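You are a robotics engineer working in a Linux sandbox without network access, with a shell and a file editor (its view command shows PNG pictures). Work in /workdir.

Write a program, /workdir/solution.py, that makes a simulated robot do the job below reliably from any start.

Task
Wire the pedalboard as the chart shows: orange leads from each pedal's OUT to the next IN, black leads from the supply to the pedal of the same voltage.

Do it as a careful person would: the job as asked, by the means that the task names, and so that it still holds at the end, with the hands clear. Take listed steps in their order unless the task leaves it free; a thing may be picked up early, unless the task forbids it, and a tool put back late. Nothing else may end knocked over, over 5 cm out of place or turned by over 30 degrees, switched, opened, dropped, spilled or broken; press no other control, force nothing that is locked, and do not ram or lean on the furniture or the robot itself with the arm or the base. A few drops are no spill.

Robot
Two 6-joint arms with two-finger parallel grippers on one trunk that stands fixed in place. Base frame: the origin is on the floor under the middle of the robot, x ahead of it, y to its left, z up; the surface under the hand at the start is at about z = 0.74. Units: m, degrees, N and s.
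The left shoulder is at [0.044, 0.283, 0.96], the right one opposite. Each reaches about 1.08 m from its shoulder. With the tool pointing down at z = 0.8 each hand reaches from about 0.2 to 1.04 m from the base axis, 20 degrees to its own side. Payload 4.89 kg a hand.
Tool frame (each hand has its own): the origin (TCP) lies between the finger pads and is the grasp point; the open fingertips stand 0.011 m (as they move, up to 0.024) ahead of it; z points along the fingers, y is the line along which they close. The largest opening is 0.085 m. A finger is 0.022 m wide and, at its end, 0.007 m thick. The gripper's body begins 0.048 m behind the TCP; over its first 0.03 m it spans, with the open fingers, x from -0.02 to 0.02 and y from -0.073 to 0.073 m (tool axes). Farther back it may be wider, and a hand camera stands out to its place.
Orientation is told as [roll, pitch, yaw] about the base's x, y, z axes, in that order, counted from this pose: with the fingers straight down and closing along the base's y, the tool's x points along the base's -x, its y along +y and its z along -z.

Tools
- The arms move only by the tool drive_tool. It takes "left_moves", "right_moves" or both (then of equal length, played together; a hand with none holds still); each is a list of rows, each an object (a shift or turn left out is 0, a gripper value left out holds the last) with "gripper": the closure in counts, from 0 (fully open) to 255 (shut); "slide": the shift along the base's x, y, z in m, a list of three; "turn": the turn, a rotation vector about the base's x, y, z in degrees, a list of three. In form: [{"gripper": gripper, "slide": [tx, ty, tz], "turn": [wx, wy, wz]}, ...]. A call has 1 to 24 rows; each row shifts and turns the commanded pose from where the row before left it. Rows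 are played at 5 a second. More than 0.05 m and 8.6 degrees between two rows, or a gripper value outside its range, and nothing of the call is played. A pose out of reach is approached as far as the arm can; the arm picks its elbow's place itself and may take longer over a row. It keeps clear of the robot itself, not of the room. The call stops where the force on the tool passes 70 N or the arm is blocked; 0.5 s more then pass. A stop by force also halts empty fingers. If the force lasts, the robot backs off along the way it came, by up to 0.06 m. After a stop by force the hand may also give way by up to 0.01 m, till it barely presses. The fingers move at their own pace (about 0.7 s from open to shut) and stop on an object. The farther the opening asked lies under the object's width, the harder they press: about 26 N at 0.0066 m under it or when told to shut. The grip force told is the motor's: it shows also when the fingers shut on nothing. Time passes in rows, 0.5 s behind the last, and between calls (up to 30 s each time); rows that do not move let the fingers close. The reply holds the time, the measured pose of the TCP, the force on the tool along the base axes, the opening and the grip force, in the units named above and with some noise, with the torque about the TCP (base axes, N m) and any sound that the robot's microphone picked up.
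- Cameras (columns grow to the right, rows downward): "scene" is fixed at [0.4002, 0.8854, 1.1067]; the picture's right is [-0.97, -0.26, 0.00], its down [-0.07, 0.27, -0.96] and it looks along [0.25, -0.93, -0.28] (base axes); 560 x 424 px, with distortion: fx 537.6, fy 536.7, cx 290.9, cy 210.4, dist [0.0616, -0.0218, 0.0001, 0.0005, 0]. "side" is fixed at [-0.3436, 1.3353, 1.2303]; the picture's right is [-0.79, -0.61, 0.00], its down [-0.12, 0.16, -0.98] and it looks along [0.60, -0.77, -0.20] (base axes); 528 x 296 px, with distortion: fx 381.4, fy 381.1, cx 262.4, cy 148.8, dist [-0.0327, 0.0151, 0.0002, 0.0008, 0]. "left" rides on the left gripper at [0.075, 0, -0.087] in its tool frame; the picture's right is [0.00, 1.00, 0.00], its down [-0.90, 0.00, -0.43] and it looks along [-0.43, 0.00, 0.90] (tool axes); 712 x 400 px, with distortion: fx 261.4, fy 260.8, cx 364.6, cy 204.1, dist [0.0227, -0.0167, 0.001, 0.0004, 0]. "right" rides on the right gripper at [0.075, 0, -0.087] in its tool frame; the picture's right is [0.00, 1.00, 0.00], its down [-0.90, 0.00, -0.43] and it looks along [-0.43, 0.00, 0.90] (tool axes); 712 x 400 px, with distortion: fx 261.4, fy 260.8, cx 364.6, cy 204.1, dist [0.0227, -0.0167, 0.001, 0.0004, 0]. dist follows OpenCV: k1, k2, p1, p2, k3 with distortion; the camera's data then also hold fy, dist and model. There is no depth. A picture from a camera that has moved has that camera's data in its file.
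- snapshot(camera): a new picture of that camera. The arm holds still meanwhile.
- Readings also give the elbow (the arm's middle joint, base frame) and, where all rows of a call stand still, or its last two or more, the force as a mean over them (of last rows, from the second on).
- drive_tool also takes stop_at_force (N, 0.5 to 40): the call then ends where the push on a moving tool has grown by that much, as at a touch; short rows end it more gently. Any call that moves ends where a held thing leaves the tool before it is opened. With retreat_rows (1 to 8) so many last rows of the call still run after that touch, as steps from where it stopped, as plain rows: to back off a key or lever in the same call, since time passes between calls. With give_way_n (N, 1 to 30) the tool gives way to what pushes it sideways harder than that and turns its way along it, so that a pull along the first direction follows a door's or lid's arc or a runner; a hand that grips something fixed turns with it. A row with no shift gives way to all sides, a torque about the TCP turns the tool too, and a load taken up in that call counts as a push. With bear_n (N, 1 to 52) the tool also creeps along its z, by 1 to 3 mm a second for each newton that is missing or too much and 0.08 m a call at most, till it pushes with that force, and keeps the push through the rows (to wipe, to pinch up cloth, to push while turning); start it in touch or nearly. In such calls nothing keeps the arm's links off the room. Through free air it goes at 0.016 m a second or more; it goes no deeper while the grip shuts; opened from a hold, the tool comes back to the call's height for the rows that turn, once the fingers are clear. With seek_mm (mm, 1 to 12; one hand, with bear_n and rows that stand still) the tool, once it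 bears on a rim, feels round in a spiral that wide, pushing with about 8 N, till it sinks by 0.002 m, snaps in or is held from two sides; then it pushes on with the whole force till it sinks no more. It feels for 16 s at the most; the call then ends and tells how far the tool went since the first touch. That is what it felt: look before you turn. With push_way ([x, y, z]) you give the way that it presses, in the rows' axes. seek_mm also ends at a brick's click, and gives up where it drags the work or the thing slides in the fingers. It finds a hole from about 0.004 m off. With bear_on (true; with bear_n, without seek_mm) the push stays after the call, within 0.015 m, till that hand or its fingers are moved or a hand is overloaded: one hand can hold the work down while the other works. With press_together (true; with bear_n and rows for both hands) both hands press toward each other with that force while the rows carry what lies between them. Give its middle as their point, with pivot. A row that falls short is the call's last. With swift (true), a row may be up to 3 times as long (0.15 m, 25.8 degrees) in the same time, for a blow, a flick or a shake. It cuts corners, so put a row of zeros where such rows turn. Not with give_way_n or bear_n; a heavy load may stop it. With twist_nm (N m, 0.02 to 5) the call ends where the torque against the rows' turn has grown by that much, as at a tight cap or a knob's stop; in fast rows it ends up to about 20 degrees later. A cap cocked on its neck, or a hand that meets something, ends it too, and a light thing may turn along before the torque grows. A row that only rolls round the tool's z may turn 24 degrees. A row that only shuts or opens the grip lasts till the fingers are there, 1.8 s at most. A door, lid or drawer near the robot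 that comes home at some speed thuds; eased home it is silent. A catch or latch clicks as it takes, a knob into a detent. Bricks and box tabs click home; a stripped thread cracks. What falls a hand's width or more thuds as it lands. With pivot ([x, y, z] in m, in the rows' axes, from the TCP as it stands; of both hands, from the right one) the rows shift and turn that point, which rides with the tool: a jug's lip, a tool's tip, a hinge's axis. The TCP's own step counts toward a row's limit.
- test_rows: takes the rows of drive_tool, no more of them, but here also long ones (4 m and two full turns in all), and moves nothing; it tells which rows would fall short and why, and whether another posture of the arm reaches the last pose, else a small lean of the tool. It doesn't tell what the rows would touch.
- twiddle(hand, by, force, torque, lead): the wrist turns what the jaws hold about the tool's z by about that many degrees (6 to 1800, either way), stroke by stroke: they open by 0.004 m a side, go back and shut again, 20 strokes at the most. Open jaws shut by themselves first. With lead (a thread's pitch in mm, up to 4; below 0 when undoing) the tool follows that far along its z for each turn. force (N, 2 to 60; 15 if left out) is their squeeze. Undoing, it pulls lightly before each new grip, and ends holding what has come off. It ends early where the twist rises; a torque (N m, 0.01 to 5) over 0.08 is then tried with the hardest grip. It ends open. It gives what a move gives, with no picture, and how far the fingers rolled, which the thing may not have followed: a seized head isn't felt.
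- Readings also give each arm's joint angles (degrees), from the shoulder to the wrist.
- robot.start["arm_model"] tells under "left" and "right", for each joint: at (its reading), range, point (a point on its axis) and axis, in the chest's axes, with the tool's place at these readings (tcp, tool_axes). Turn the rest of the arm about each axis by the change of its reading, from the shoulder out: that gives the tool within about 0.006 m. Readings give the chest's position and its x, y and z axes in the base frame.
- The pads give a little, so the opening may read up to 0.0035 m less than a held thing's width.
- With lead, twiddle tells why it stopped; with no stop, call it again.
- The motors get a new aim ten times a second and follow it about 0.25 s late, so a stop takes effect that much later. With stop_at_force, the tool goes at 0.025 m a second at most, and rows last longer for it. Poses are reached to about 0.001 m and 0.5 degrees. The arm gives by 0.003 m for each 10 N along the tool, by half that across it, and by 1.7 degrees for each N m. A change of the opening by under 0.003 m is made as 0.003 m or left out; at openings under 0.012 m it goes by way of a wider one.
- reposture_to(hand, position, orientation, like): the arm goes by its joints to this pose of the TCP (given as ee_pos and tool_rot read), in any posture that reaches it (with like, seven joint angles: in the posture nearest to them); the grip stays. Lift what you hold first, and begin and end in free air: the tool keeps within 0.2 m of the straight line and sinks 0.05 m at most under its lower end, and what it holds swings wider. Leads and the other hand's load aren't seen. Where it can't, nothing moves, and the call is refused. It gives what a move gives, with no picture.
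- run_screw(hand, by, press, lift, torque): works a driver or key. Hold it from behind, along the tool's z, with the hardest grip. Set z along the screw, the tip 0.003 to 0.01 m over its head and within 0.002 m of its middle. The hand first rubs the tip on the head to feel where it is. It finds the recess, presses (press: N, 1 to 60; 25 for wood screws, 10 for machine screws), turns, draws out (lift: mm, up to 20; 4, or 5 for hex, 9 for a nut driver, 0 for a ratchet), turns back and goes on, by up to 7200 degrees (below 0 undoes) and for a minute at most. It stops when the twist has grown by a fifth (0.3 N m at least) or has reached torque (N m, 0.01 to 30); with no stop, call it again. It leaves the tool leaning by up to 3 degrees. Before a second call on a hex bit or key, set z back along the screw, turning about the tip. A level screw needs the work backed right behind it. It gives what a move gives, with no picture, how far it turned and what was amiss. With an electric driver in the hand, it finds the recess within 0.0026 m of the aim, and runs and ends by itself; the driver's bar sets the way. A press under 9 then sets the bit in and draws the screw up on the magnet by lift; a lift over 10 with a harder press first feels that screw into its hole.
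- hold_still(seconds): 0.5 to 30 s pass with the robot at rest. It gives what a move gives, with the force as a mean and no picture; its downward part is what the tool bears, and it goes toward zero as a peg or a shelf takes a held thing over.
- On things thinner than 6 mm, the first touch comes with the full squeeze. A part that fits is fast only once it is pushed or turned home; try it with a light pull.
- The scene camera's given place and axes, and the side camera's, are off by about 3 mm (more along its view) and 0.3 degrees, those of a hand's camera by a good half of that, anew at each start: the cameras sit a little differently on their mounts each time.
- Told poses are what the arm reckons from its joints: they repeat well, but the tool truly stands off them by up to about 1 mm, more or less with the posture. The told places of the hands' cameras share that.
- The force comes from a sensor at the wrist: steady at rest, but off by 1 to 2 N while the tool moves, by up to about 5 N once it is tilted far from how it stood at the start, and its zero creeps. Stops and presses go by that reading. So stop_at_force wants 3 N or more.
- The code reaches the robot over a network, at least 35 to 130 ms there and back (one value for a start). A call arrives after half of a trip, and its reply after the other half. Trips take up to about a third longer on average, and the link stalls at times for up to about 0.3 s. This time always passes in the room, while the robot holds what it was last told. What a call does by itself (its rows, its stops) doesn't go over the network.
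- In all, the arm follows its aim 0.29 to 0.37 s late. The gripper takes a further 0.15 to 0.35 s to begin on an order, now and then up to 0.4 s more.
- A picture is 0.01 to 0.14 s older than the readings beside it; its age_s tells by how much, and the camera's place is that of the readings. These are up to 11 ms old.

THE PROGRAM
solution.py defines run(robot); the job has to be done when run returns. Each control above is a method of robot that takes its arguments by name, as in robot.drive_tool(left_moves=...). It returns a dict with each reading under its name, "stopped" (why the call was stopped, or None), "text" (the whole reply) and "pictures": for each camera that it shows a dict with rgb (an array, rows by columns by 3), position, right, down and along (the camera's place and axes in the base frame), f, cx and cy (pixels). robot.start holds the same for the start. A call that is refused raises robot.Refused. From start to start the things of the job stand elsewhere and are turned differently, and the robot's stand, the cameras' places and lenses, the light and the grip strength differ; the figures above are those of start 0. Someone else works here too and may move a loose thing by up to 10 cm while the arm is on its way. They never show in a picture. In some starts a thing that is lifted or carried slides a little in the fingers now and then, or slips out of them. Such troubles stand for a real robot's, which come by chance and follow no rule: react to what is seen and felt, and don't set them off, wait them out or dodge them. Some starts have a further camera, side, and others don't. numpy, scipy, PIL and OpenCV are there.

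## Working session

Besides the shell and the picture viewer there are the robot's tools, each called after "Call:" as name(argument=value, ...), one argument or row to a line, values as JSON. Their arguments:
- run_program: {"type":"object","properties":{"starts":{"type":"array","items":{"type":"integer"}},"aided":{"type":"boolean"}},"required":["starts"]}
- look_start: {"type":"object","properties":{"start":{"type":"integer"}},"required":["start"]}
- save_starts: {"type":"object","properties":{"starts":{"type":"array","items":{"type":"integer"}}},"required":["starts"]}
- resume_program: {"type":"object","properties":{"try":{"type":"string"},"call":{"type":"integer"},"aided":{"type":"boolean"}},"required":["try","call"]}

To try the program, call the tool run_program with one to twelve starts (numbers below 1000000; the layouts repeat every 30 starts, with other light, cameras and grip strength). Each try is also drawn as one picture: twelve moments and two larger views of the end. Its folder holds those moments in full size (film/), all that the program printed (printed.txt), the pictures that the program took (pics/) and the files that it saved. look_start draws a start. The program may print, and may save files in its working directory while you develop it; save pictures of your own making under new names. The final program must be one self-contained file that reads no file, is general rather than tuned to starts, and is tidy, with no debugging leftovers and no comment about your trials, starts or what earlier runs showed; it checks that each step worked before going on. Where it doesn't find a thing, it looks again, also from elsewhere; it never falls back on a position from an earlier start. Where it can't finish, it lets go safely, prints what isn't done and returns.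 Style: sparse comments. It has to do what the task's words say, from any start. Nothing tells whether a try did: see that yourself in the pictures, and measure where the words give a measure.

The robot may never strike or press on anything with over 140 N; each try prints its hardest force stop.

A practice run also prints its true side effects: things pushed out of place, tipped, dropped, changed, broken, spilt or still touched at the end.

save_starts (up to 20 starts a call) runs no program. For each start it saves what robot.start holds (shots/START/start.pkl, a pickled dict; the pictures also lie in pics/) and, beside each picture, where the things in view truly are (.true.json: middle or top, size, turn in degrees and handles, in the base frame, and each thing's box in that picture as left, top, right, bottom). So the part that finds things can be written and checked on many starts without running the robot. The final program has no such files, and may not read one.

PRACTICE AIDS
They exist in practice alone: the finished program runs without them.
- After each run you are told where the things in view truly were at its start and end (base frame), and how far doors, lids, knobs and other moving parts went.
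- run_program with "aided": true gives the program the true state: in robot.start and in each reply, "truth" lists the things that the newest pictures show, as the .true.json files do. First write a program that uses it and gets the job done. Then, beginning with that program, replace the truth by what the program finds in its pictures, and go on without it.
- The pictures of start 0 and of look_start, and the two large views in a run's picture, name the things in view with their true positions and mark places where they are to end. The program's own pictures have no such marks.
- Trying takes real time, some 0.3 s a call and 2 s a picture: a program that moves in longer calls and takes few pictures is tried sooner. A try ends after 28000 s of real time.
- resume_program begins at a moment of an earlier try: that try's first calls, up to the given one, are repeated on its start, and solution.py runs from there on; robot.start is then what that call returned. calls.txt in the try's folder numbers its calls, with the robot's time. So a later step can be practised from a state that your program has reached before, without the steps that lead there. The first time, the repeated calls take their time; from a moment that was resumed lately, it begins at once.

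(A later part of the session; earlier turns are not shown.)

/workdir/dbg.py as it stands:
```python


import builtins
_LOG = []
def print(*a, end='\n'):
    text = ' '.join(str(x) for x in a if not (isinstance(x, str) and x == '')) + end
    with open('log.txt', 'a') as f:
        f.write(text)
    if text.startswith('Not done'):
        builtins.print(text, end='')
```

View /workdir/tmp/a.png

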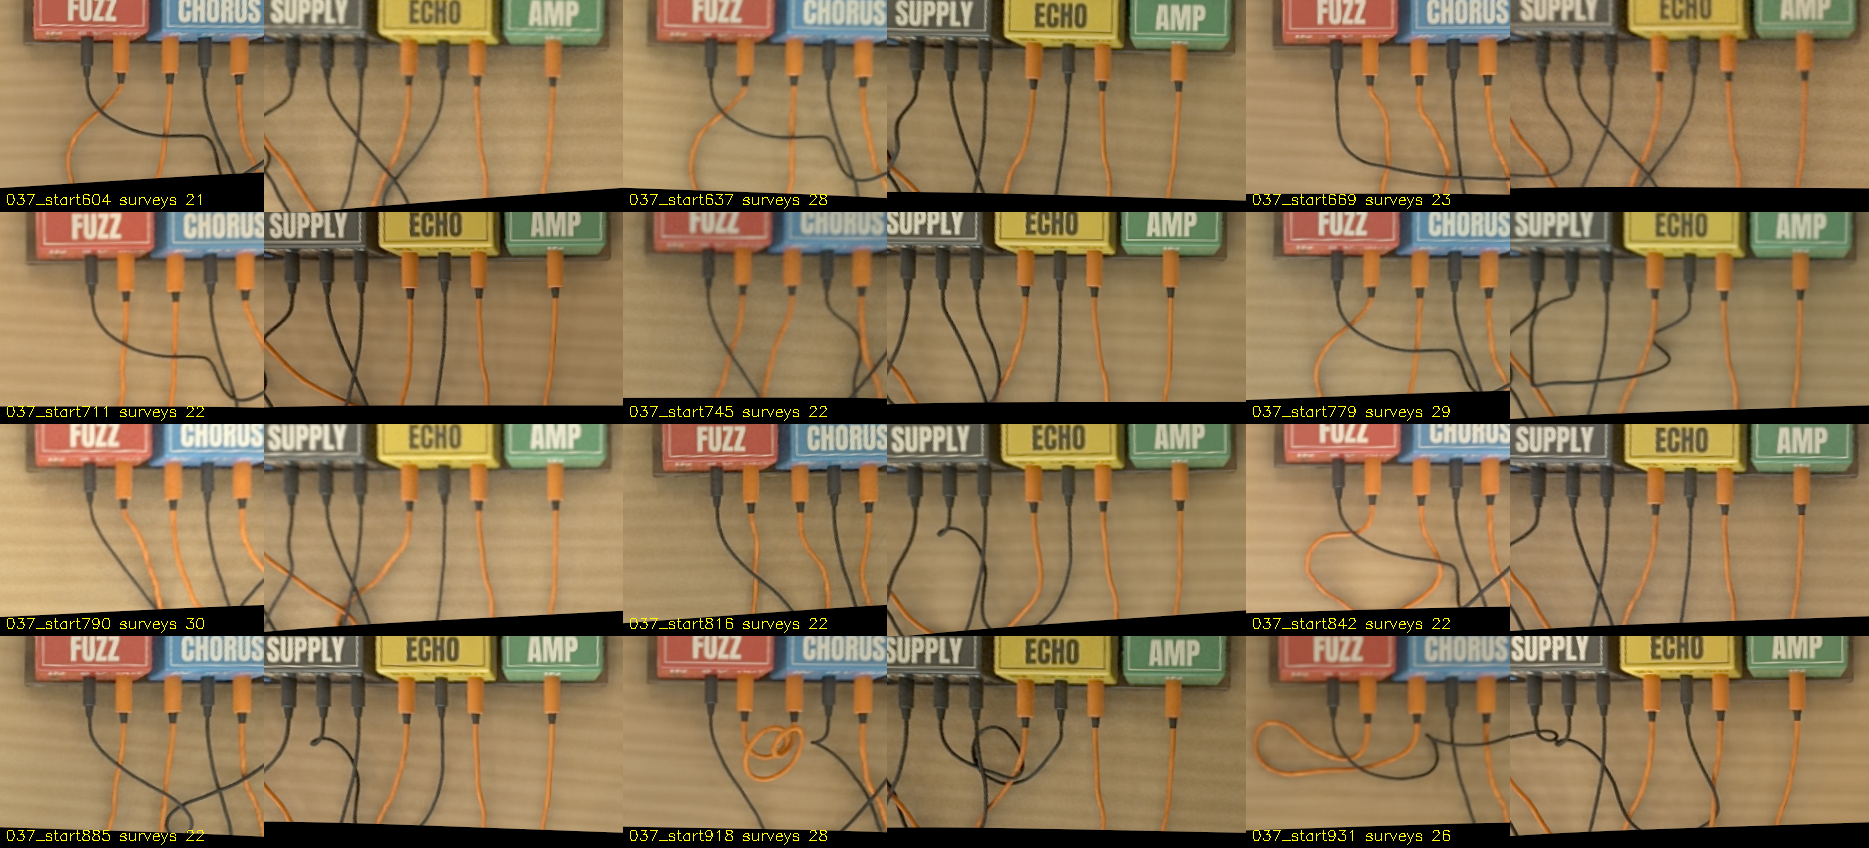

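```bash
cd /workdir && cat build.sh && wc -l vis.py arm.py dbg.py && cat arm.py
```

```text
#!/bin/bash
cd /workdir
if [ "$1" = final ]; then cat vis.py arm.py | grep -v '#dbg' | sed 's/  #real$//' > solution.py; else cat vis.py arm.py $1 | grep -v '#real$' > solution.py; fi
python3 -m pyflakes solution.py 2>/dev/null || python3 -c "import ast;ast.parse(open('solution.py').read())"
  490 vis.py
  669 arm.py
   10 dbg.py
 1169 total


FINGERTIP = 0.0243
GRIP_BACK = 0.017
CARRY = 0.076
HOVER = 0.13
OPEN, READY, SHUT = 0, 190, 255
STILL = [{}]

# The chart's wires as (kind, right jack, left jack); slots count leftward from the middle of a pedal's face.
CHART = {
    'FUZZ OUT to CHORUS IN': (PATCH, jack_offset('CHORUS', 1), jack_offset('FUZZ', -1)),
    'CHORUS OUT to ECHO IN': (PATCH, jack_offset('ECHO', 1), jack_offset('CHORUS', -1)),
    'ECHO OUT to AMP IN': (PATCH, jack_offset('AMP', 0), jack_offset('ECHO', -1)),
    'SUPPLY to ECHO': (POWER, jack_offset('ECHO', 0), jack_offset('SUPPLY', 0)),
    'SUPPLY to CHORUS': (POWER, jack_offset('SUPPLY', -1), jack_offset('CHORUS', 0)),
    'SUPPLY to FUZZ': (POWER, jack_offset('SUPPLY', 1), jack_offset('FUZZ', 0))}


class Setback(Exception):
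    """A step did not work; the hands let go and the table is looked at afresh."""


class NotFound(Setback):
    """The next look is taken from somewhere else."""


@dataclass
class Grip:
    """A place to take a lead: by a plug's body or, where back is not 0, by the cable that far behind the plug."""
    lead: Lead
    kind: Kind
    place: np.ndarray
    yaw: float
    back: float
    cost: float
    flip: float = 0.0
    level: float = 0.0
    slack: np.ndarray = None


class Arm:
    def __init__(self, robot, side):
        self.robot, self.side = robot, side
        self.sign = 1 if side == 'left' else -1
        self.reply = robot.start
        self.mount = np.zeros(3)
        self.board_bias = np.zeros(3)
        self.held = None

    def read(self, name):
        return np.array(self.reply[f'{self.side}_{name}'], float)

    @property
    def place(self):
        return self.read('ee_pos')

    @property
    def width(self):
        return float(self.read('grip_width'))

    @property
    def attitude(self):
        return Rotation.from_euler('xyz', self.read('tool_rot'), degrees=True)

    @property
    def yaw(self):
        return self.wrist_yaw(self.place, np.radians(self.read('tool_rot')[2]), 181)

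    @property
    def holding(self):
        return self.held is not None and (self.held.back or self.width > self.held.kind.radius)

    def reaches(self, place):
        return np.hypot(place[0] - 0.06, place[1] - 0.42 * self.sign) < 0.88 and np.hypot(*place[:2]) > 0.27

    def wrist_yaw(self, place, yaw, limit=158):
        """The yaw as the wrist has to wind to it there, or None where the wrist cannot."""
        straight = np.arctan2(place[1] - 0.283 * self.sign, place[0] - 0.044)
        turn = wrap(yaw - straight)
        return straight + turn if abs(turn) < np.radians(limit) else None

    def rows(self, place, yaw=None, pitch=0.0, step=0.048):
        now = np.append(self.attitude.as_euler('xyz')[:2], self.yaw)
        goal = np.array([0, pitch, self.yaw if yaw is None else yaw])
        shift = place - self.place
        count = int(np.ceil(max(np.linalg.norm(shift) / step, np.abs(goal - now).sum() / np.radians(8), 1)))
        poses = Rotation.from_euler('xyz', np.linspace(now, goal, count + 1))
        turns = (poses[1:] * poses[:-1].inv()).as_rotvec(degrees=True)
        return [{'slide': (shift / count).tolist(), 'turn': turn.tolist()} for turn in turns]

    def drive(self, rows, **options):
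        for i in range(0, len(rows), 24):
            self.reply = self.robot.drive_tool(**{self.side + '_moves': rows[i:i + 24]}, **options)
            if self.reply['stopped']:
                return False
        return True

    def go(self, place, height, yaw=None, pitch=0.0, step=0.048, **options):
        return self.drive(self.rows(np.append(place[:2], TABLE + height), yaw, pitch, step) + STILL, **options)

    def shift(self, way, step=0.003, **options):
        count = max(1, int(np.ceil(np.linalg.norm(way) / step)))
        return self.drive([{'slide': (way / count).tolist()}] * count, **options)

    def grip(self, closure, **options):
        return self.drive([{'gripper': closure}] + STILL, **options)

    def look(self):
        pic = dict(self.robot.snapshot(camera=self.side)['pictures'][self.side])
        for key in ('position', 'right', 'down', 'along'):
            pic[key] = np.array(pic[key], float)
        pic['position'] = pic['position'] + self.mount @ [pic['right'], pic['down'], pic['along']]
        return pic

    def carry(self, place, height=CARRY, yaw=None, force=7):
        arrived = self.go(place, height, yaw, step=0.02, stop_at_force=force)
        if not self.holding:
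            raise Setback('the plug slipped out of the fingers')
        if not arrived:
            raise Setback('the cable caught')

    def facing(self, place, yaw):
        """The wrist's yaw that brings the held plug nearest to this heading there."""
        turned = (self.wrist_yaw(place, yaw + self.held.flip + np.radians(d)) for d in (0, 25, -25, 50, -50))
        return next(yaw for yaw in turned if yaw is not None)

    def release(self):
        self.grip(READY)
        self.held = None
        self.go(self.place, HOVER + 0.03)

    def withdraw(self):
        """Leaves a seated plug straight upward till no loop of cable can still hang on the fingers."""
        self.grip(READY)
        self.held = None
        place, yaw = self.place, self.yaw
        for turn in (0.7, -0.7, 0):
            if self.go(place, 0.25, stop_at_force=12):
                return
            print(' HOOKED', self.place.round(3), end='')  #dbg
            self.go(place, max(self.place[2] - TABLE - 0.03, 0.11), yaw + turn, step=0.01, stop_at_force=12)

    def put_down(self):
        if self.holding:
            self.go(self.place, self.held.level + 0.0005, step=0.005, stop_at_force=4)
        self.release()


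class Job:
    def __init__(self, robot):
        self.robot = robot
        self.arms = [Arm(robot, 'left'), Arm(robot, 'right')]
        self.pose = self.pattern = self.view = self.trouble = None
        self.filled = set()
        self.leads = {PATCH: [], POWER: []}
        self.tried = []
        self.moves = Counter()

    def at(self, offset, front, height=0.0):
        return at_board(self.pose, offset, front, height)

    def on_board(self, place):
        """(offset along the board, distance in front of its faces) of a place."""
        way = place[..., :2] - self.pose[:2]
        return way @ heading(self.pose[2] + np.pi / 2)[:2], -way @ heading(self.pose[2])[:2]

    def move_both(self, places, grip, pitch=0.0):
        moves = [arm.rows(place, 0.0, pitch) for arm, place in zip(self.arms, places)]
        count = max(map(len, moves)) + 1
        for rows in moves:
            rows += STILL * (count - len(rows))
            rows[0]['gripper'] = grip
        for i in range(0, count, 24):
            reply = self.robot.drive_tool(left_moves=moves[0][i:i + 24], right_moves=moves[1][i:i + 24])
        for arm in self.arms:
            arm.reply = reply

    def calibrate(self, near):
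        """Finds how each hand camera sits from its fingers, seen twice alike over bare wood."""
        seen = {arm: [] for arm in self.arms}
        for i in range(8):
            self.move_both([np.array([near + 0.015 * (i % 2), arm.sign * (0.2 + 0.025 * i), TABLE + 0.16])
                            for arm in self.arms], OPEN)
            for arm in list(seen):
                marks = np.array(finger_marks(arm.look()))
                alike = [old for old in seen[arm] if np.abs(old - marks).max() < 0.002]
                seen[arm].append(marks)
                if alike:
                    arm.mount = mount_error((alike[0] + marks) / 2)
                    del seen[arm]
            if not seen:
                return

    def measure_board(self, attempt):
        self.move_both([np.array([0.55 + 0.1 * (0, 1, -1)[attempt % 3], arm.sign * 0.22, TABLE + 0.35])
                        for arm in self.arms], OPEN)
        score, rough = find_board([arm.look() for arm in self.arms])
        if score < 1.8:
            raise NotFound('the pedalboard was not found')
        self.calibrate(max(rough[0] - 0.38, 0.3))
        pics = {arm: [] for arm in self.arms}
        for offsets in ((0.30, -0.03), (0.17, -0.17), (0.03, -0.30)):
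            self.move_both([at_board(rough, offset, 0.08 + 0.01 * (attempt % 3), 0.115) for offset in offsets],
                           OPEN, np.radians(-35))
            for arm, offset in zip(self.arms, offsets):
                if abs(offset) < 0.2:
                    pics[arm].append(arm.look())
        poses, agreeing = zip(*(fit_board(pics[arm], rough) for arm in self.arms))
        print(*[p.round(4) for p in poses], agreeing, [a.mount.round(4).tolist() for a in self.arms])  #dbg
        if min(agreeing) < 9:
            raise NotFound('the jacks were not found')
        self.pose = np.mean(poses, 0)
        for arm, pose in zip(self.arms, poses):
            arm.board_bias = pose - self.pose

    def look_down(self, front, aside=0.0):
        self.move_both([self.at(0.27 + aside, front, 0.29), self.at(-0.2 + aside, front, 0.29)], READY)
        return [arm.look() for arm in self.arms]

    def follow_board(self):
        """Looks down on the board and takes note of how it has been moved; gives the pictures."""
        for _ in range(3):
            pics = self.look_down(-0.015)
            if self.pattern is None:
                self.pattern = board_print(pics, self.pose)
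            pose, likeness = track_board(self.pattern, pics, self.pose)
            if likeness < 0.92:
                pose, likeness = track_board(self.pattern, pics, search_board(self.pattern, pics, self.pose))
            if likeness < 0.5:
                self.pose = self.pattern = None
                raise NotFound('the pedalboard was lost from sight')
            moved = np.abs((pose - self.pose) * [1, 1, 0.25]).max()
            if moved > 0.001: print('board', ((pose - self.pose) * [1e3, 1e3, 250]).round(1), round(likeness, 2))  #dbg
            self.pose = pose
            if moved < 0.008:
                break
        return pics

    def hidden(self):
        return [box_corners(self.pose, (-0.258, 0.27), (0.009, -0.3), (0, 0.016)),
                box_corners(self.pose, (-0.25, 0.262), (0.002, -0.3), (0, 0.08))]

    def survey(self, aside=0.0):
        pics = self.follow_board()
        self.check_seated(pics)
        if aside:
            pics = self.look_down(0.04, aside)
        self.read_table(pics + self.look_down(0.27, aside))

    def check_seated(self, pics):
        view = TableView(pics, self.pose[:2] - [0.2, 0.3], self.pose[:2] + [0.08, 0.3], height=JACK_HEIGHT + 0.002)
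        aside, front = np.meshgrid(np.linspace(-0.003, 0.003, 5), np.linspace(0.013, 0.026, 7))
        for kind, *jacks in CHART.values():
            for jack in self.filled.intersection(jacks):
                if view.at(view.maps[kind.colour], self.at(jack + aside, front)).mean() < 0.3:
                    print('UNSEATED', jack)  #dbg
                    self.filled.remove(jack)

    def read_table(self, pics):
        x, y = self.pose[:2]
        view = self.view = TableView(pics, (x - 0.43, y - 0.58), (x + 0.18, y + 0.62), self.hidden())
        wood_around = cv2.blur(view.wood, (140, 140))
        for kind in (PATCH, POWER):
            wires = [wire[1:] for wire in CHART.values() if wire[0] is kind]
            seated = {
                jack: Plug(kind, view.apparent(self.at(jack, kind.shoulder, JACK_HEIGHT)), self.pose[2], jack=jack)
                for wire in wires for jack in wire if jack in self.filled}
            plugs = [plug for plug in find_plugs(view, kind) if view.at(wood_around, plug.place[None])[0] > 0.15
                     and all(np.linalg.norm(plug.place - other.place) > 0.016 for other in seated.values())]
            open_wires = [wire for wire in wires if not self.filled.issuperset(wire)]
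            anchors = [seated[jack] for wire in open_wires for jack in wire if jack in seated]
            plugs = anchors + plugs[:2 * len(open_wires) + 2 - len(anchors)]
            self.leads[kind] = pair_up(view, plugs, len(open_wires), self.leads[kind])

    def loose(self, kind):
        """The leads that are not plugged in at all, from right to left."""
        leads = [lead for lead in self.leads[kind] if all(end.jack is None for end in lead.ends)]
        return sorted(leads, key=lambda lead: np.mean([self.on_board(end.place)[0] for end in lead.ends]))

    def cramped(self, place, yaw):
        """Whether the board or a seated plug leaves the hand no room there."""
        offset, front = self.on_board(place)
        corner = np.array([max(abs(offset - 0.006) - 0.256, 0), max(front, 0)])
        across = abs(np.sin(yaw - self.pose[2] + np.arctan2(*corner) * np.sign(offset)))
        return (np.linalg.norm(corner) < 0.03 + 0.026 * across
                or front < 0.075 and any(abs(offset - jack) < 0.04 for jack in self.filled))

    def retries(self, place):
        return sum(np.linalg.norm(place - old) < 0.012 for old in self.tried)

    def body_grip(self, lead, plug):
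        """Costs 0 on a plug that lies free, 0.3 beside or on a cable, and more than a cable grip where blocked."""
        pads = np.meshgrid(np.linspace(-0.011, 0.011, 9), [-0.018, -0.013, 0.013, 0.018])
        fingers = plug.point(*np.reshape(pads, (2, -1)))
        others = [end.point(np.linspace(-end.kind.tail, end.kind.shoulder + end.kind.pin, 25))
                  for leads in self.leads.values() for other in leads for end in other.ends
                  if end is not plug and end.jack is None]
        blocked = bool(others) and cKDTree(np.vstack(others)).query(fingers)[0].min() < 0.004
        tight, retries = crowded(self.view, plug), self.retries(plug.place)
        cost = 0.3 * tight + 0.7 * retries + 3 * (blocked or tight and retries > 0)
        return Grip(lead, plug.kind, plug.place, plug.yaw, 0.0, np.inf if self.cramped(plug.place, plug.yaw) else cost)

    def cable_grips(self, lead, plug):
        """Grips on the cable that leads to a plug; with None for the plug, to the end that was not seen."""
        kind = lead.ends[0].kind
        path = lead.cable_from(plug) if plug else lead.cable[::-1]
        unseen = 0 if plug else kind.cable - 0.005 * len(path)
        room = self.view.room([(lead.cable, 0.006)])
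        grips = []
        for i in range(4, min(len(path) - 3, int((0.19 - unseen) / 0.005)), 2):
            way = path[i - 3] - path[i + 3]
            yaw, back = np.arctan2(way[1], way[0]), unseen + kind.tail + 0.005 * i
            if not self.cramped(path[i], yaw):
                strand = np.linalg.norm(path[abs(np.arange(len(path)) - i) > 8] - path[i], axis=1).min()
                squeeze = max(0.022 - min(self.view.at(room, path[i][None])[0], strand), 0)
< truncated lines 326-405 >
...by facing the board here."""
        grip = self.best_grip(lead, lead.ends, lambda grip: -5 * self.on_board(grip.place)[1])
        back = min(grip.back, 0.06)
        arm = self.pick(grip, self.at(offset, 0.105))
        height, pinch = 0.3 - grip.back, self.pinch(lead, grip.place)
        if pinch is None:
            arm.carry(arm.place, height, force=15)
        else:
            self.pull_free(arm, pinch)
        aside, front = self.on_board(arm.place)
        if front < 0.15:
            arm.carry(self.at(min(aside, 0.38), 0.18), height)
        place = self.at(offset, 0.105 + back)
        arm.carry(self.at(offset - 0.03, 0.235 + back), height, arm.facing(place, self.pose[2]))
        arm.go(self.at(offset, 0.185 + back), CARRY + 0.02, step=0.02)
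        arm.carry(place)
        arm.put_down()

    def lay(self, arm, turn, cost, away=0.0):
        """Lays what is held, turned so from the board's heading, on the free spot of least cost(offset, front).

        The hand ends at least the distance away from where the plug lay.
        """
        grip, yaw = arm.held, self.pose[2] + turn
        kind = grip.kind
        offset, front = np.reshape(np.meshgrid(np.arange(-0.4, 0.42, 0.01), np.arange(0.09, 0.345, 0.01)), (2, -1))
        places = self.at(offset, front)[:, :2]
        own = min(grip.lead.ends, key=lambda end: np.linalg.norm(end.place - grip.place) + (end.jack is not None))
        cable = grip.lead.cable_from(own)
        room = self.view.room(own.outline() + [(cable[:30], 0.006)] if own.jack is None else [])
        hands = places - min(grip.back, 0.08) * heading(yaw)[:2]
        total = cost(offset, front) + 4 * np.maximum(away - np.linalg.norm(hands - own.place, axis=1), 0)
        for along, need in ((-kind.tail, 0.014), (0, 0.03), (kind.shoulder + kind.pin / 2, 0.014)):
            total += 12 * np.maximum(need - self.view.at(room, places + along * heading(yaw)[:2]), 0)
        if kind is POWER:
            # A plug laid across the far half of its own cable is later dragged along by the other plug.
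            routes = np.linspace(grip.place, hands, 40)
            total += 0.12 * (cKDTree(cable[len(cable) // 2:]).query(routes)[0].min(0) < 0.006)
        place = hands[total.argmin()]
        print(' ->', (np.array(self.on_board(place)) * 100).round(), end='')  #dbg
        if not arm.go(place, CARRY, arm.facing(place, yaw), step=0.02, stop_at_force=5): print(' taut', end='')  #dbg
        arm.go(place, CARRY, arm.facing(place, yaw), step=0.02, stop_at_force=5)  #real
        arm.put_down()

    def sideways(self, arm, side):
        """A turn that lays a held black plug along the board without twisting its thin cable."""
        turn = arm.yaw - self.pose[2]
        turn -= np.sign(turn) * arm.held.flip
        return np.clip(turn, -1.75, 1.75) if abs(turn) > 0.7 else 1.2 * side

    def park(self, grip):
        """Moves a black plug to a free spot beyond where the orange leads hang."""
        print('\npark', end='')  #dbg
        aside, _ = self.on_board(grip.place + min(grip.back, 0.08) * heading(grip.yaw)[:2])
        arm = self.pick(grip, self.at(aside, 0.3))
        self.lift(arm)
        self.lay(arm, self.sideways(arm, 1), lambda offset, front: (
            0.8 * abs(offset - aside) + abs(front - 0.33) + 3 * np.maximum(0.27 - front, 0)), grip.back + 0.06)

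    @staticmethod
    def waiting_cost(kind, first, second, offset, front):
        """How badly a lead's free plug lies while its other plug goes into the first jack; 0 where it lies well."""
        aside = (offset - first) * np.sign(second - first)
        distance = np.hypot(aside, front)
        if kind is PATCH:
            return np.maximum(0.045 - aside, 0) + np.maximum(0.085 - front, 0) + np.maximum(distance - 0.29, 0)
        return np.maximum(0.24 - front * np.minimum(1, 0.29 / distance), 0)

    def stage(self, arm, first, second):
        """Lays what is held where its plug can wait for the second jack."""
        kind, side = arm.held.kind, np.sign(second - first)
        turn, aside, ahead = (0.6 * side, 0.1, 0.13) if kind is PATCH else (self.sideways(arm, side), 0.07, 0.27)
        self.lay(arm, turn, lambda offset, front: (4 * self.waiting_cost(kind, first, second, offset, front)
                                                   + 0.5 * np.hypot(offset - first - side * aside, front - ahead)))

    def sight(self, arm, pose, jack):
        """Looks along the held plug; gives where the jack shows, and the hand's offset and pitch that level it."""
        kind, pic = arm.held.kind, arm.look()
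        drop = arm.held.level - kind.radius
        forward, _, down = (arm.attitude.as_matrix() * [1, 1, -1]).T
        slide, depth, tilt = read_grip(pic, arm.place, forward, down, kind, drop)
        print(f' grip {slide * 1e3:.1f},{(drop - depth) * 1e3:.1f},{np.degrees(tilt):.1f}', end='')  #dbg
        if not (-15 < np.degrees(tilt) < 9 and 0.011 < slide + kind.shoulder < 0.026):
            raise Setback('the plug sits askew in the fingers')
        ahead = kind.shoulder + kind.pin + slide * np.cos(tilt) - depth * np.sin(tilt)
        above = slide * np.sin(tilt) + depth * np.cos(tilt)
        spots = np.transpose(dark_spots(pic, pose, jack, 0.014)) - [jack, JACK_HEIGHT]
        spots = spots[np.linalg.norm(spots, axis=1) < 0.006]
        print(' hole', (spots * 1e3).round(1).tolist(), end='')  #dbg
        aside, rise = spots[0] if len(spots) else (0, 0)
        return aside, ahead, above + 0.5 * rise, tilt

    def push_in(self, arm, mouth, inward):
        """Pushes the held plug in by small steps, yielding sideways, till it snaps home or is felt to be blocked."""
        kind = arm.held.kind
        rest = arm.read('ft_force')
        arm.shift((kind.pin + 0.014) * inward, stop_at_force=8)
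        log = []  #dbg
        for _ in range(18):
            depth, force = (arm.place - mouth) @ inward, arm.read('ft_force') - rest
            push = -force @ inward
            log.append(f'{depth * 1e3:.0f}:{push:.0f}')  #dbg
            if 'snap' in arm.reply['text']:
                print(' in', *(log[:5] if depth > 0.02 and int(log[0].split(':')[0]) < 6 else log[:1]), log[-1], 'max', max(int(l.split(':')[1]) for l in log), end='')  #dbg
                arm.shift(0.001 * inward)
                arm.shift(-0.0002 * np.clip((rest - arm.read('ft_force')) @ inward, 0, 20) * inward)
                print(' F', (arm.read('ft_force') - rest).round(1), 'at', ((arm.place - mouth)[1:] * 1e3 - [inward[1] * depth * 1e3, 0]).round(1), end='')  #dbg
                return True
            most = 17 if kind is POWER else np.interp(depth, (0.004, 0.014, 0.017), (8, 12, 22))
            if push > most or depth > kind.pin + 0.008:
                break
            across = np.clip((force + push * inward) * [0.0001, 0.0001, 0.0002], -0.001, 0.001)
            step = 0.001 if kind is PATCH and depth < 0.004 else 0.005 if push < 5 and depth > 0.01 else 0.003
            arm.shift(step * inward + across * step / max(step, 0.003))
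        print(' BLOCKED', *log, 'F', force.round(), 'at', ((arm.place - mouth)[1:] * 1e3 - [inward[1] * depth * 1e3, 0]).round(1), end='')  #dbg
        arm.look()  #dbg
        arm.shift(-((arm.place - mouth) @ inward + 0.012) * inward, step=0.005, stop_at_force=25)
        if depth > kind.pin + 0.004:
            raise Setback('the board gave way')
        return False

    def insert(self, arm, jack):
        pose = self.pose + arm.board_bias
        inward = heading(pose[2])
        for probe in (0.001, 0.003, -0.001):
            self.lift(arm)
            arm.carry(self.at(jack, 0.1), yaw=pose[2])
            aside, ahead, above, pitch = self.sight(arm, pose, jack)
            arm.carry(at_board(pose, jack + aside, ahead + 0.012))
            before, height = at_board(pose, jack + aside, ahead + 0.009), JACK_HEIGHT + probe + above
            for _ in range(2):
                if not arm.go(before, height, pose[2], pitch, 0.005, stop_at_force=6):
                    raise Setback('something is in the way of the jack')
            if self.push_in(arm, at_board(pose, jack + aside, ahead, height), inward):
                self.filled.add(jack)
                return arm.withdraw()
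        self.moves['blocked'] += 1
        raise Setback('the plug would not go in')

    def plug_in(self, grip, jack, other):
        """Takes a plug to its jack or, if it cannot be held fit for that, lays it out better."""
        goal = self.at(jack, 0.03)
        arm = self.pick(grip, goal)
        try:
            if not grip.back and not grip.flip and arm.reaches(goal) and arm.width < 2 * grip.kind.radius + 0.002:
                return self.insert(arm, jack)
        except Setback as setback:
            print(' SETBACK', setback, end='')  #dbg
            self.trouble = setback
            if not arm.holding:
                raise
        self.lift(arm)
        self.stage(arm, other, jack)

    def make_way(self, lead, right, left):
        """Moves another lead out from where this orange one will hang; tells whether there was one."""
        near = [(other, [end]) for other in self.loose(POWER) for end in other.ends
                if self.on_board(end.place)[1] < 0.245]
        if near and self.moves['park'] < 10:
            self.moves['park'] += 1
            grips = itertools.starmap(self.best_grip, near)
            self.park(min(grips, key=lambda grip: grip.cost // 1 - self.on_board(grip.place)[1]))
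            return True
        for other in self.loose(PATCH):
            offset, front = self.on_board(np.array([end.place for end in other.ends]))
            if other is not lead and np.any((offset > right - 0.028) & (offset < left + 0.028) & (front < 0.22)):
                if self.moves['shift'] < 2:
                    self.moves['shift'] += 1
                    print('\nshift', end='')  #dbg
                    self.spread(other, right - 0.14)
                    return True
        return False

    def start_wire(self, kind, right, left):
        """Makes the next move toward having a loose lead's first plug in."""
        leads = self.loose(kind)
        if not leads:
            raise NotFound(f'no loose {kind.name} lead was found')
        lead = leads[-1 if kind is PATCH else self.moves['park'] // 3 % len(leads)]
        if kind is PATCH and self.make_way(lead, right, left):
            return
        grips = {end: self.body_grip(lead, end) for end in lead.ends}
        awkward = len(grips) < 2 or max(grip.cost for grip in grips.values()) > 2.5
        if kind is POWER and awkward:
            if self.moves['park'] % 3 < 2:
                self.moves['park'] += 1
                return self.park(self.best_grip(lead, lead.ends if len(grips) == 2 else [None]))
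            self.moves['park'] += 1
            print('\nblind first', end='')  #dbg
            return self.plug_in(self.best_grip(lead, lead.ends), right, left)
        pinched = self.pinch(lead, lead.ends[0].place) is not None
        if kind is PATCH and (awkward or self.moves['spread'] < 1 + max(lead.crossed(), 3 * pinched)):
            self.moves['spread'] += 1
            print('\nspread', 'crossed' * lead.crossed(), end='')  #dbg
            offset = max(self.on_board(end.place)[0] for end in lead.ends)
            return self.spread(lead, np.clip(offset - 0.02, left, left + 0.17 * (left > 0.15)))

        def cost(choice):
            waiting, first, second = choice
            (offset, front), (other, _) = (self.on_board(end.place) for end in (waiting, lead.other(waiting)))
            crossing = max((other - offset) * np.sign(second - first), 0)
            return (self.waiting_cost(kind, first, second, offset, front) + 0.5 * crossing * (kind is PATCH),
                    0.01 * grips[waiting].cost + 0.02 * grips[lead.other(waiting)].cost
                    + (0.004 * (first > second) - 0.1 * front) * (kind is POWER))

        choice = min(((end, *order) for end in lead.ends for order in ((right, left), (left, right))),
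                     key=lambda choice: sum(cost(choice)))
        waiting, first, second = choice
        if cost(choice)[0] < 0.015 or self.moves['stage'] > 2:
            print(f'\nfirst {first:.3f}', (np.array(self.on_board(waiting.place)) * 100).round(), end='')  #dbg
            return self.plug_in(grips[lead.other(waiting)], first, second)
        self.moves['stage'] += 1
        print('\nstage', end='')  #dbg
        arm = self.pick(grips[waiting], self.at(second, 0.2))
        self.lift(arm)
        self.stage(arm, first, second)

    def finish_wire(self, kind, first, second):
        lead = next(lead for lead in self.leads[kind] if any(end.jack == first for end in lead.ends))
        plug = next((end for end in lead.ends if end.jack is None), None)
        print(f'\nsecond {second:.3f}', end='')  #dbg
        if plug is None and not self.moves['search']:
            self.moves['search'] += 1
            raise NotFound('the free plug was not seen')
        self.plug_in(self.best_grip(lead, [plug]), second, first)

    def let_go(self):
        for arm in self.arms:
            if arm.holding:
                offset, front = self.on_board(arm.place)
                height = max(arm.place[2] - TABLE, CARRY)
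                if front < 0.1:
                    arm.go(arm.place, height, step=0.02, stop_at_force=7)
                    arm.go(self.at(offset, 0.11), height, step=0.02, stop_at_force=7)
                arm.put_down()
            elif arm.held or arm.place[2] < TABLE + HOVER:
                arm.release()

    def missing(self):
        return [name for name, wire in CHART.items() if not self.filled.issuperset(wire[1:])]

    def wire_up(self):
        most = stalled = lost = 0
        while stalled < 40:
            try:
                if self.pose is None:
                    self.measure_board(lost)
                self.survey((0, 0.07, -0.07)[lost % 3])
                if not self.missing():
                    return
                kind, right, left = CHART[self.missing()[0]]
                if self.filled.isdisjoint((right, left)):
                    self.start_wire(kind, right, left)
                else:
                    self.finish_wire(kind, *((right, left) if right in self.filled else (left, right)))
                lost = 0
            except (Setback, self.robot.Refused) as setback:
                print(' SETBACK', setback, end='')  #dbg
                self.trouble = setback
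                lost += isinstance(setback, NotFound)
                self.let_go()
            stalled += 1
            if len(self.filled) > most:
                most, stalled = len(self.filled), 0
                self.tried.clear()
                self.moves.clear()


def run(robot):
    job = Job(robot)
    job.wire_up()
    print()  #dbg
    if job.missing():
        print(f'Not done: {"; ".join(job.missing())}. Last setback: {job.trouble}.')
```

```bash
cd /workdir && sed -n 322,410p arm.py; ls; ls -d tries/* runs/* 2>/dev/null | tail -15
```

```text
        grips += [grip for plug in plugs for grip in self.cable_grips(lead, plug)]
        grips = [grip for grip in grips if grip.cost < np.inf and any(arm.reaches(grip.place) for arm in self.arms)]
        if not grips:
            raise NotFound('there is no place to take the lead by')
        return min(grips, key=lambda grip: grip.cost + bias(grip))

    def pick(self, grip, goal):
        """Takes a lead with the arm that suits the grip and the goal best, and gives that arm."""
        arm, idle = sorted(self.arms, reverse=True, key=lambda arm: (
            arm.reaches(grip.place), arm.reaches(goal), arm.wrist_yaw(grip.place, grip.yaw) is not None,
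            arm.sign * (grip.place[1] + goal[1])))
        kind = grip.kind
        self.tried.append(grip.place)
        grip.flip = 0.0 if arm.wrist_yaw(grip.place, grip.yaw) is not None else np.pi
        yaw = arm.wrist_yaw(grip.place, grip.yaw + grip.flip)
        idle.go(np.array([0.36, 0.5 * idle.sign]), 0.32)
        arm.go(grip.place + 0.02 * heading(yaw)[:2], HOVER, yaw)
        grip.slack = arm.read('ft_force')
        view = TableView([arm.look()], grip.place - 0.1, grip.place + 0.1, self.hidden())
        if grip.back:
            found, gap = find_cable(view, kind, grip.place, grip.yaw), 0.0004
        else:
            plug = next((plug for plug in find_plugs(view, kind) if np.linalg.norm(plug.place - grip.place) < 0.015
                         and abs(wrap(plug.yaw - grip.yaw)) < 0.5), None)
            # A plug that would not go in is taken farther back, which keeps the fingers off the pedal's face.
            behind = GRIP_BACK + 0.003 * (self.moves['blocked'] % 2)
            found = plug and (plug.point(kind.shoulder - behind), plug.yaw)
            gap = 0.0035 if plug and crowded(view, plug) else 0.0012
        if not found:
            raise Setback('the lead is no longer there')
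        spot, level = found[0], FINGERTIP + gap
        arm.go(spot, level + 0.045, yaw + wrap(found[1] - grip.yaw))
        arm.go(spot, level + 0.015, step=0.01, stop_at_force=8)
        arm.go(spot, level, step=0.005, stop_at_force=5)
        if not arm.grip(SHUT, stop_at_force=10):
            print(f' {arm.side[0]}@ c{grip.cost:.1f}', arm.read('ft_force'), arm.width, end='')  #dbg
            raise Setback('the fingers could not close')
        grip.level = arm.place[2] - TABLE
        arm.held = grip
        o, f = self.on_board(spot)  #dbg
        print(f' {arm.side[0]}@{o*100:.0f},{f*100:.0f},{np.degrees(grip.yaw):.0f} c{grip.cost:.1f}', f'cable{grip.back:.2f}' * bool(grip.back), 'flip' * bool(grip.flip), f'z{(grip.level - level) * 1e3:.0f}' * bool(abs(grip.level - level) > 0.0015), f'w{arm.width * 1e3:.1f}' * (abs(arm.width - 2 * kind.radius) > 0.001), end='')  #dbg
        if not arm.holding:
            raise Setback('the fingers missed the plug')
        return arm

    def lift(self, arm):
        """Raises what is held and brings it out to where it can swing clear of the board."""
        arm.carry(arm.place)
        offset, front = self.on_board(arm.place)
        if front < 0.08:
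            arm.carry(self.at(offset, 0.085))

    def pinch(self, lead, place):
        """Where a lead's cable, followed from this place, may run under an end of the board; None if it keeps clear."""
        offset, front = self.on_board(lead.cable)
        under = np.flatnonzero((abs(abs(offset - 0.006) - 0.225) < 0.047) & (front < 0.017))
        start = np.linalg.norm(lead.cable - place, axis=1).argmin()
        return lead.cable[under[abs(under - start).argmin()]] if len(under) else None

    def pull_free(self, arm, pinch):
        """Draws a cable from under the board; a steep pull eases the board off it where a flat one would drag it."""
        grip = arm.held
        print(' pinch', (np.array(self.on_board(pinch)) * 100).round(), end='')  #dbg
        slope = 0.4 * heading(self.pose[2] + np.sign(self.on_board(pinch)[0]) * np.radians(98))[:2]
        low = max(0.85 * np.linalg.norm(grip.place - pinch), 0.1)
        for height in (low, max(0.345 - grip.back, low)):
            arm.carry(pinch + height * slope, height, force=22)
        print(f' F{np.linalg.norm(arm.read("ft_force") - grip.slack):.0f}', end='')  #dbg
        if np.linalg.norm(arm.read('ft_force') - grip.slack) > 7:
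            arm.go(pinch + low * slope, low, step=0.01)
            raise Setback('the cable is stuck under the board')
        arm.carry(pinch + (height + 0.04) * slope, height + 0.04, force=15)

    def spread(self, lead, offset):
        """Lifts a whole orange lead free and lays it out open, the plug that it is lifted by facing the board here."""
        grip = self.best_grip(lead, lead.ends, lambda grip: -5 * self.on_board(grip.place)[1])
        back = min(grip.back, 0.06)
        arm = self.pick(grip, self.at(offset, 0.105))
        height, pinch = 0.3 - grip.back, self.pinch(lead, grip.place)
        if pinch is None:
            arm.carry(arm.place, height, force=15)
        else:
            self.pull_free(arm, pinch)
        aside, front = self.on_board(arm.place)
        if front < 0.15:
            arm.carry(self.at(min(aside, 0.38), 0.18), height)
        place = self.at(offset, 0.105 + back)
        arm.carry(self.at(offset - 0.03, 0.235 + back), height, arm.facing(place, self.pose[2]))
        arm.go(self.at(offset, 0.185 + back), CARRY + 0.02, step=0.02)
arm.py
base.py
build.sh
coarse.py
dbg.py
exp1.py
exp2.py
exp3.py
exp4.py
exp5.py
exp6.py
exp7.py
exp8.py
pics
runs
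shots
solution.py
start0
tmp
vis.py
runs/036_start497
runs/036_start529
runs/036_start564
runs/037_start604
runs/037_start637
runs/037_start669
runs/037_start711
runs/037_start745
runs/037_start779
runs/037_start790
runs/037_start816
runs/037_start842
runs/037_start885
runs/037_start918
runs/037_start931
```

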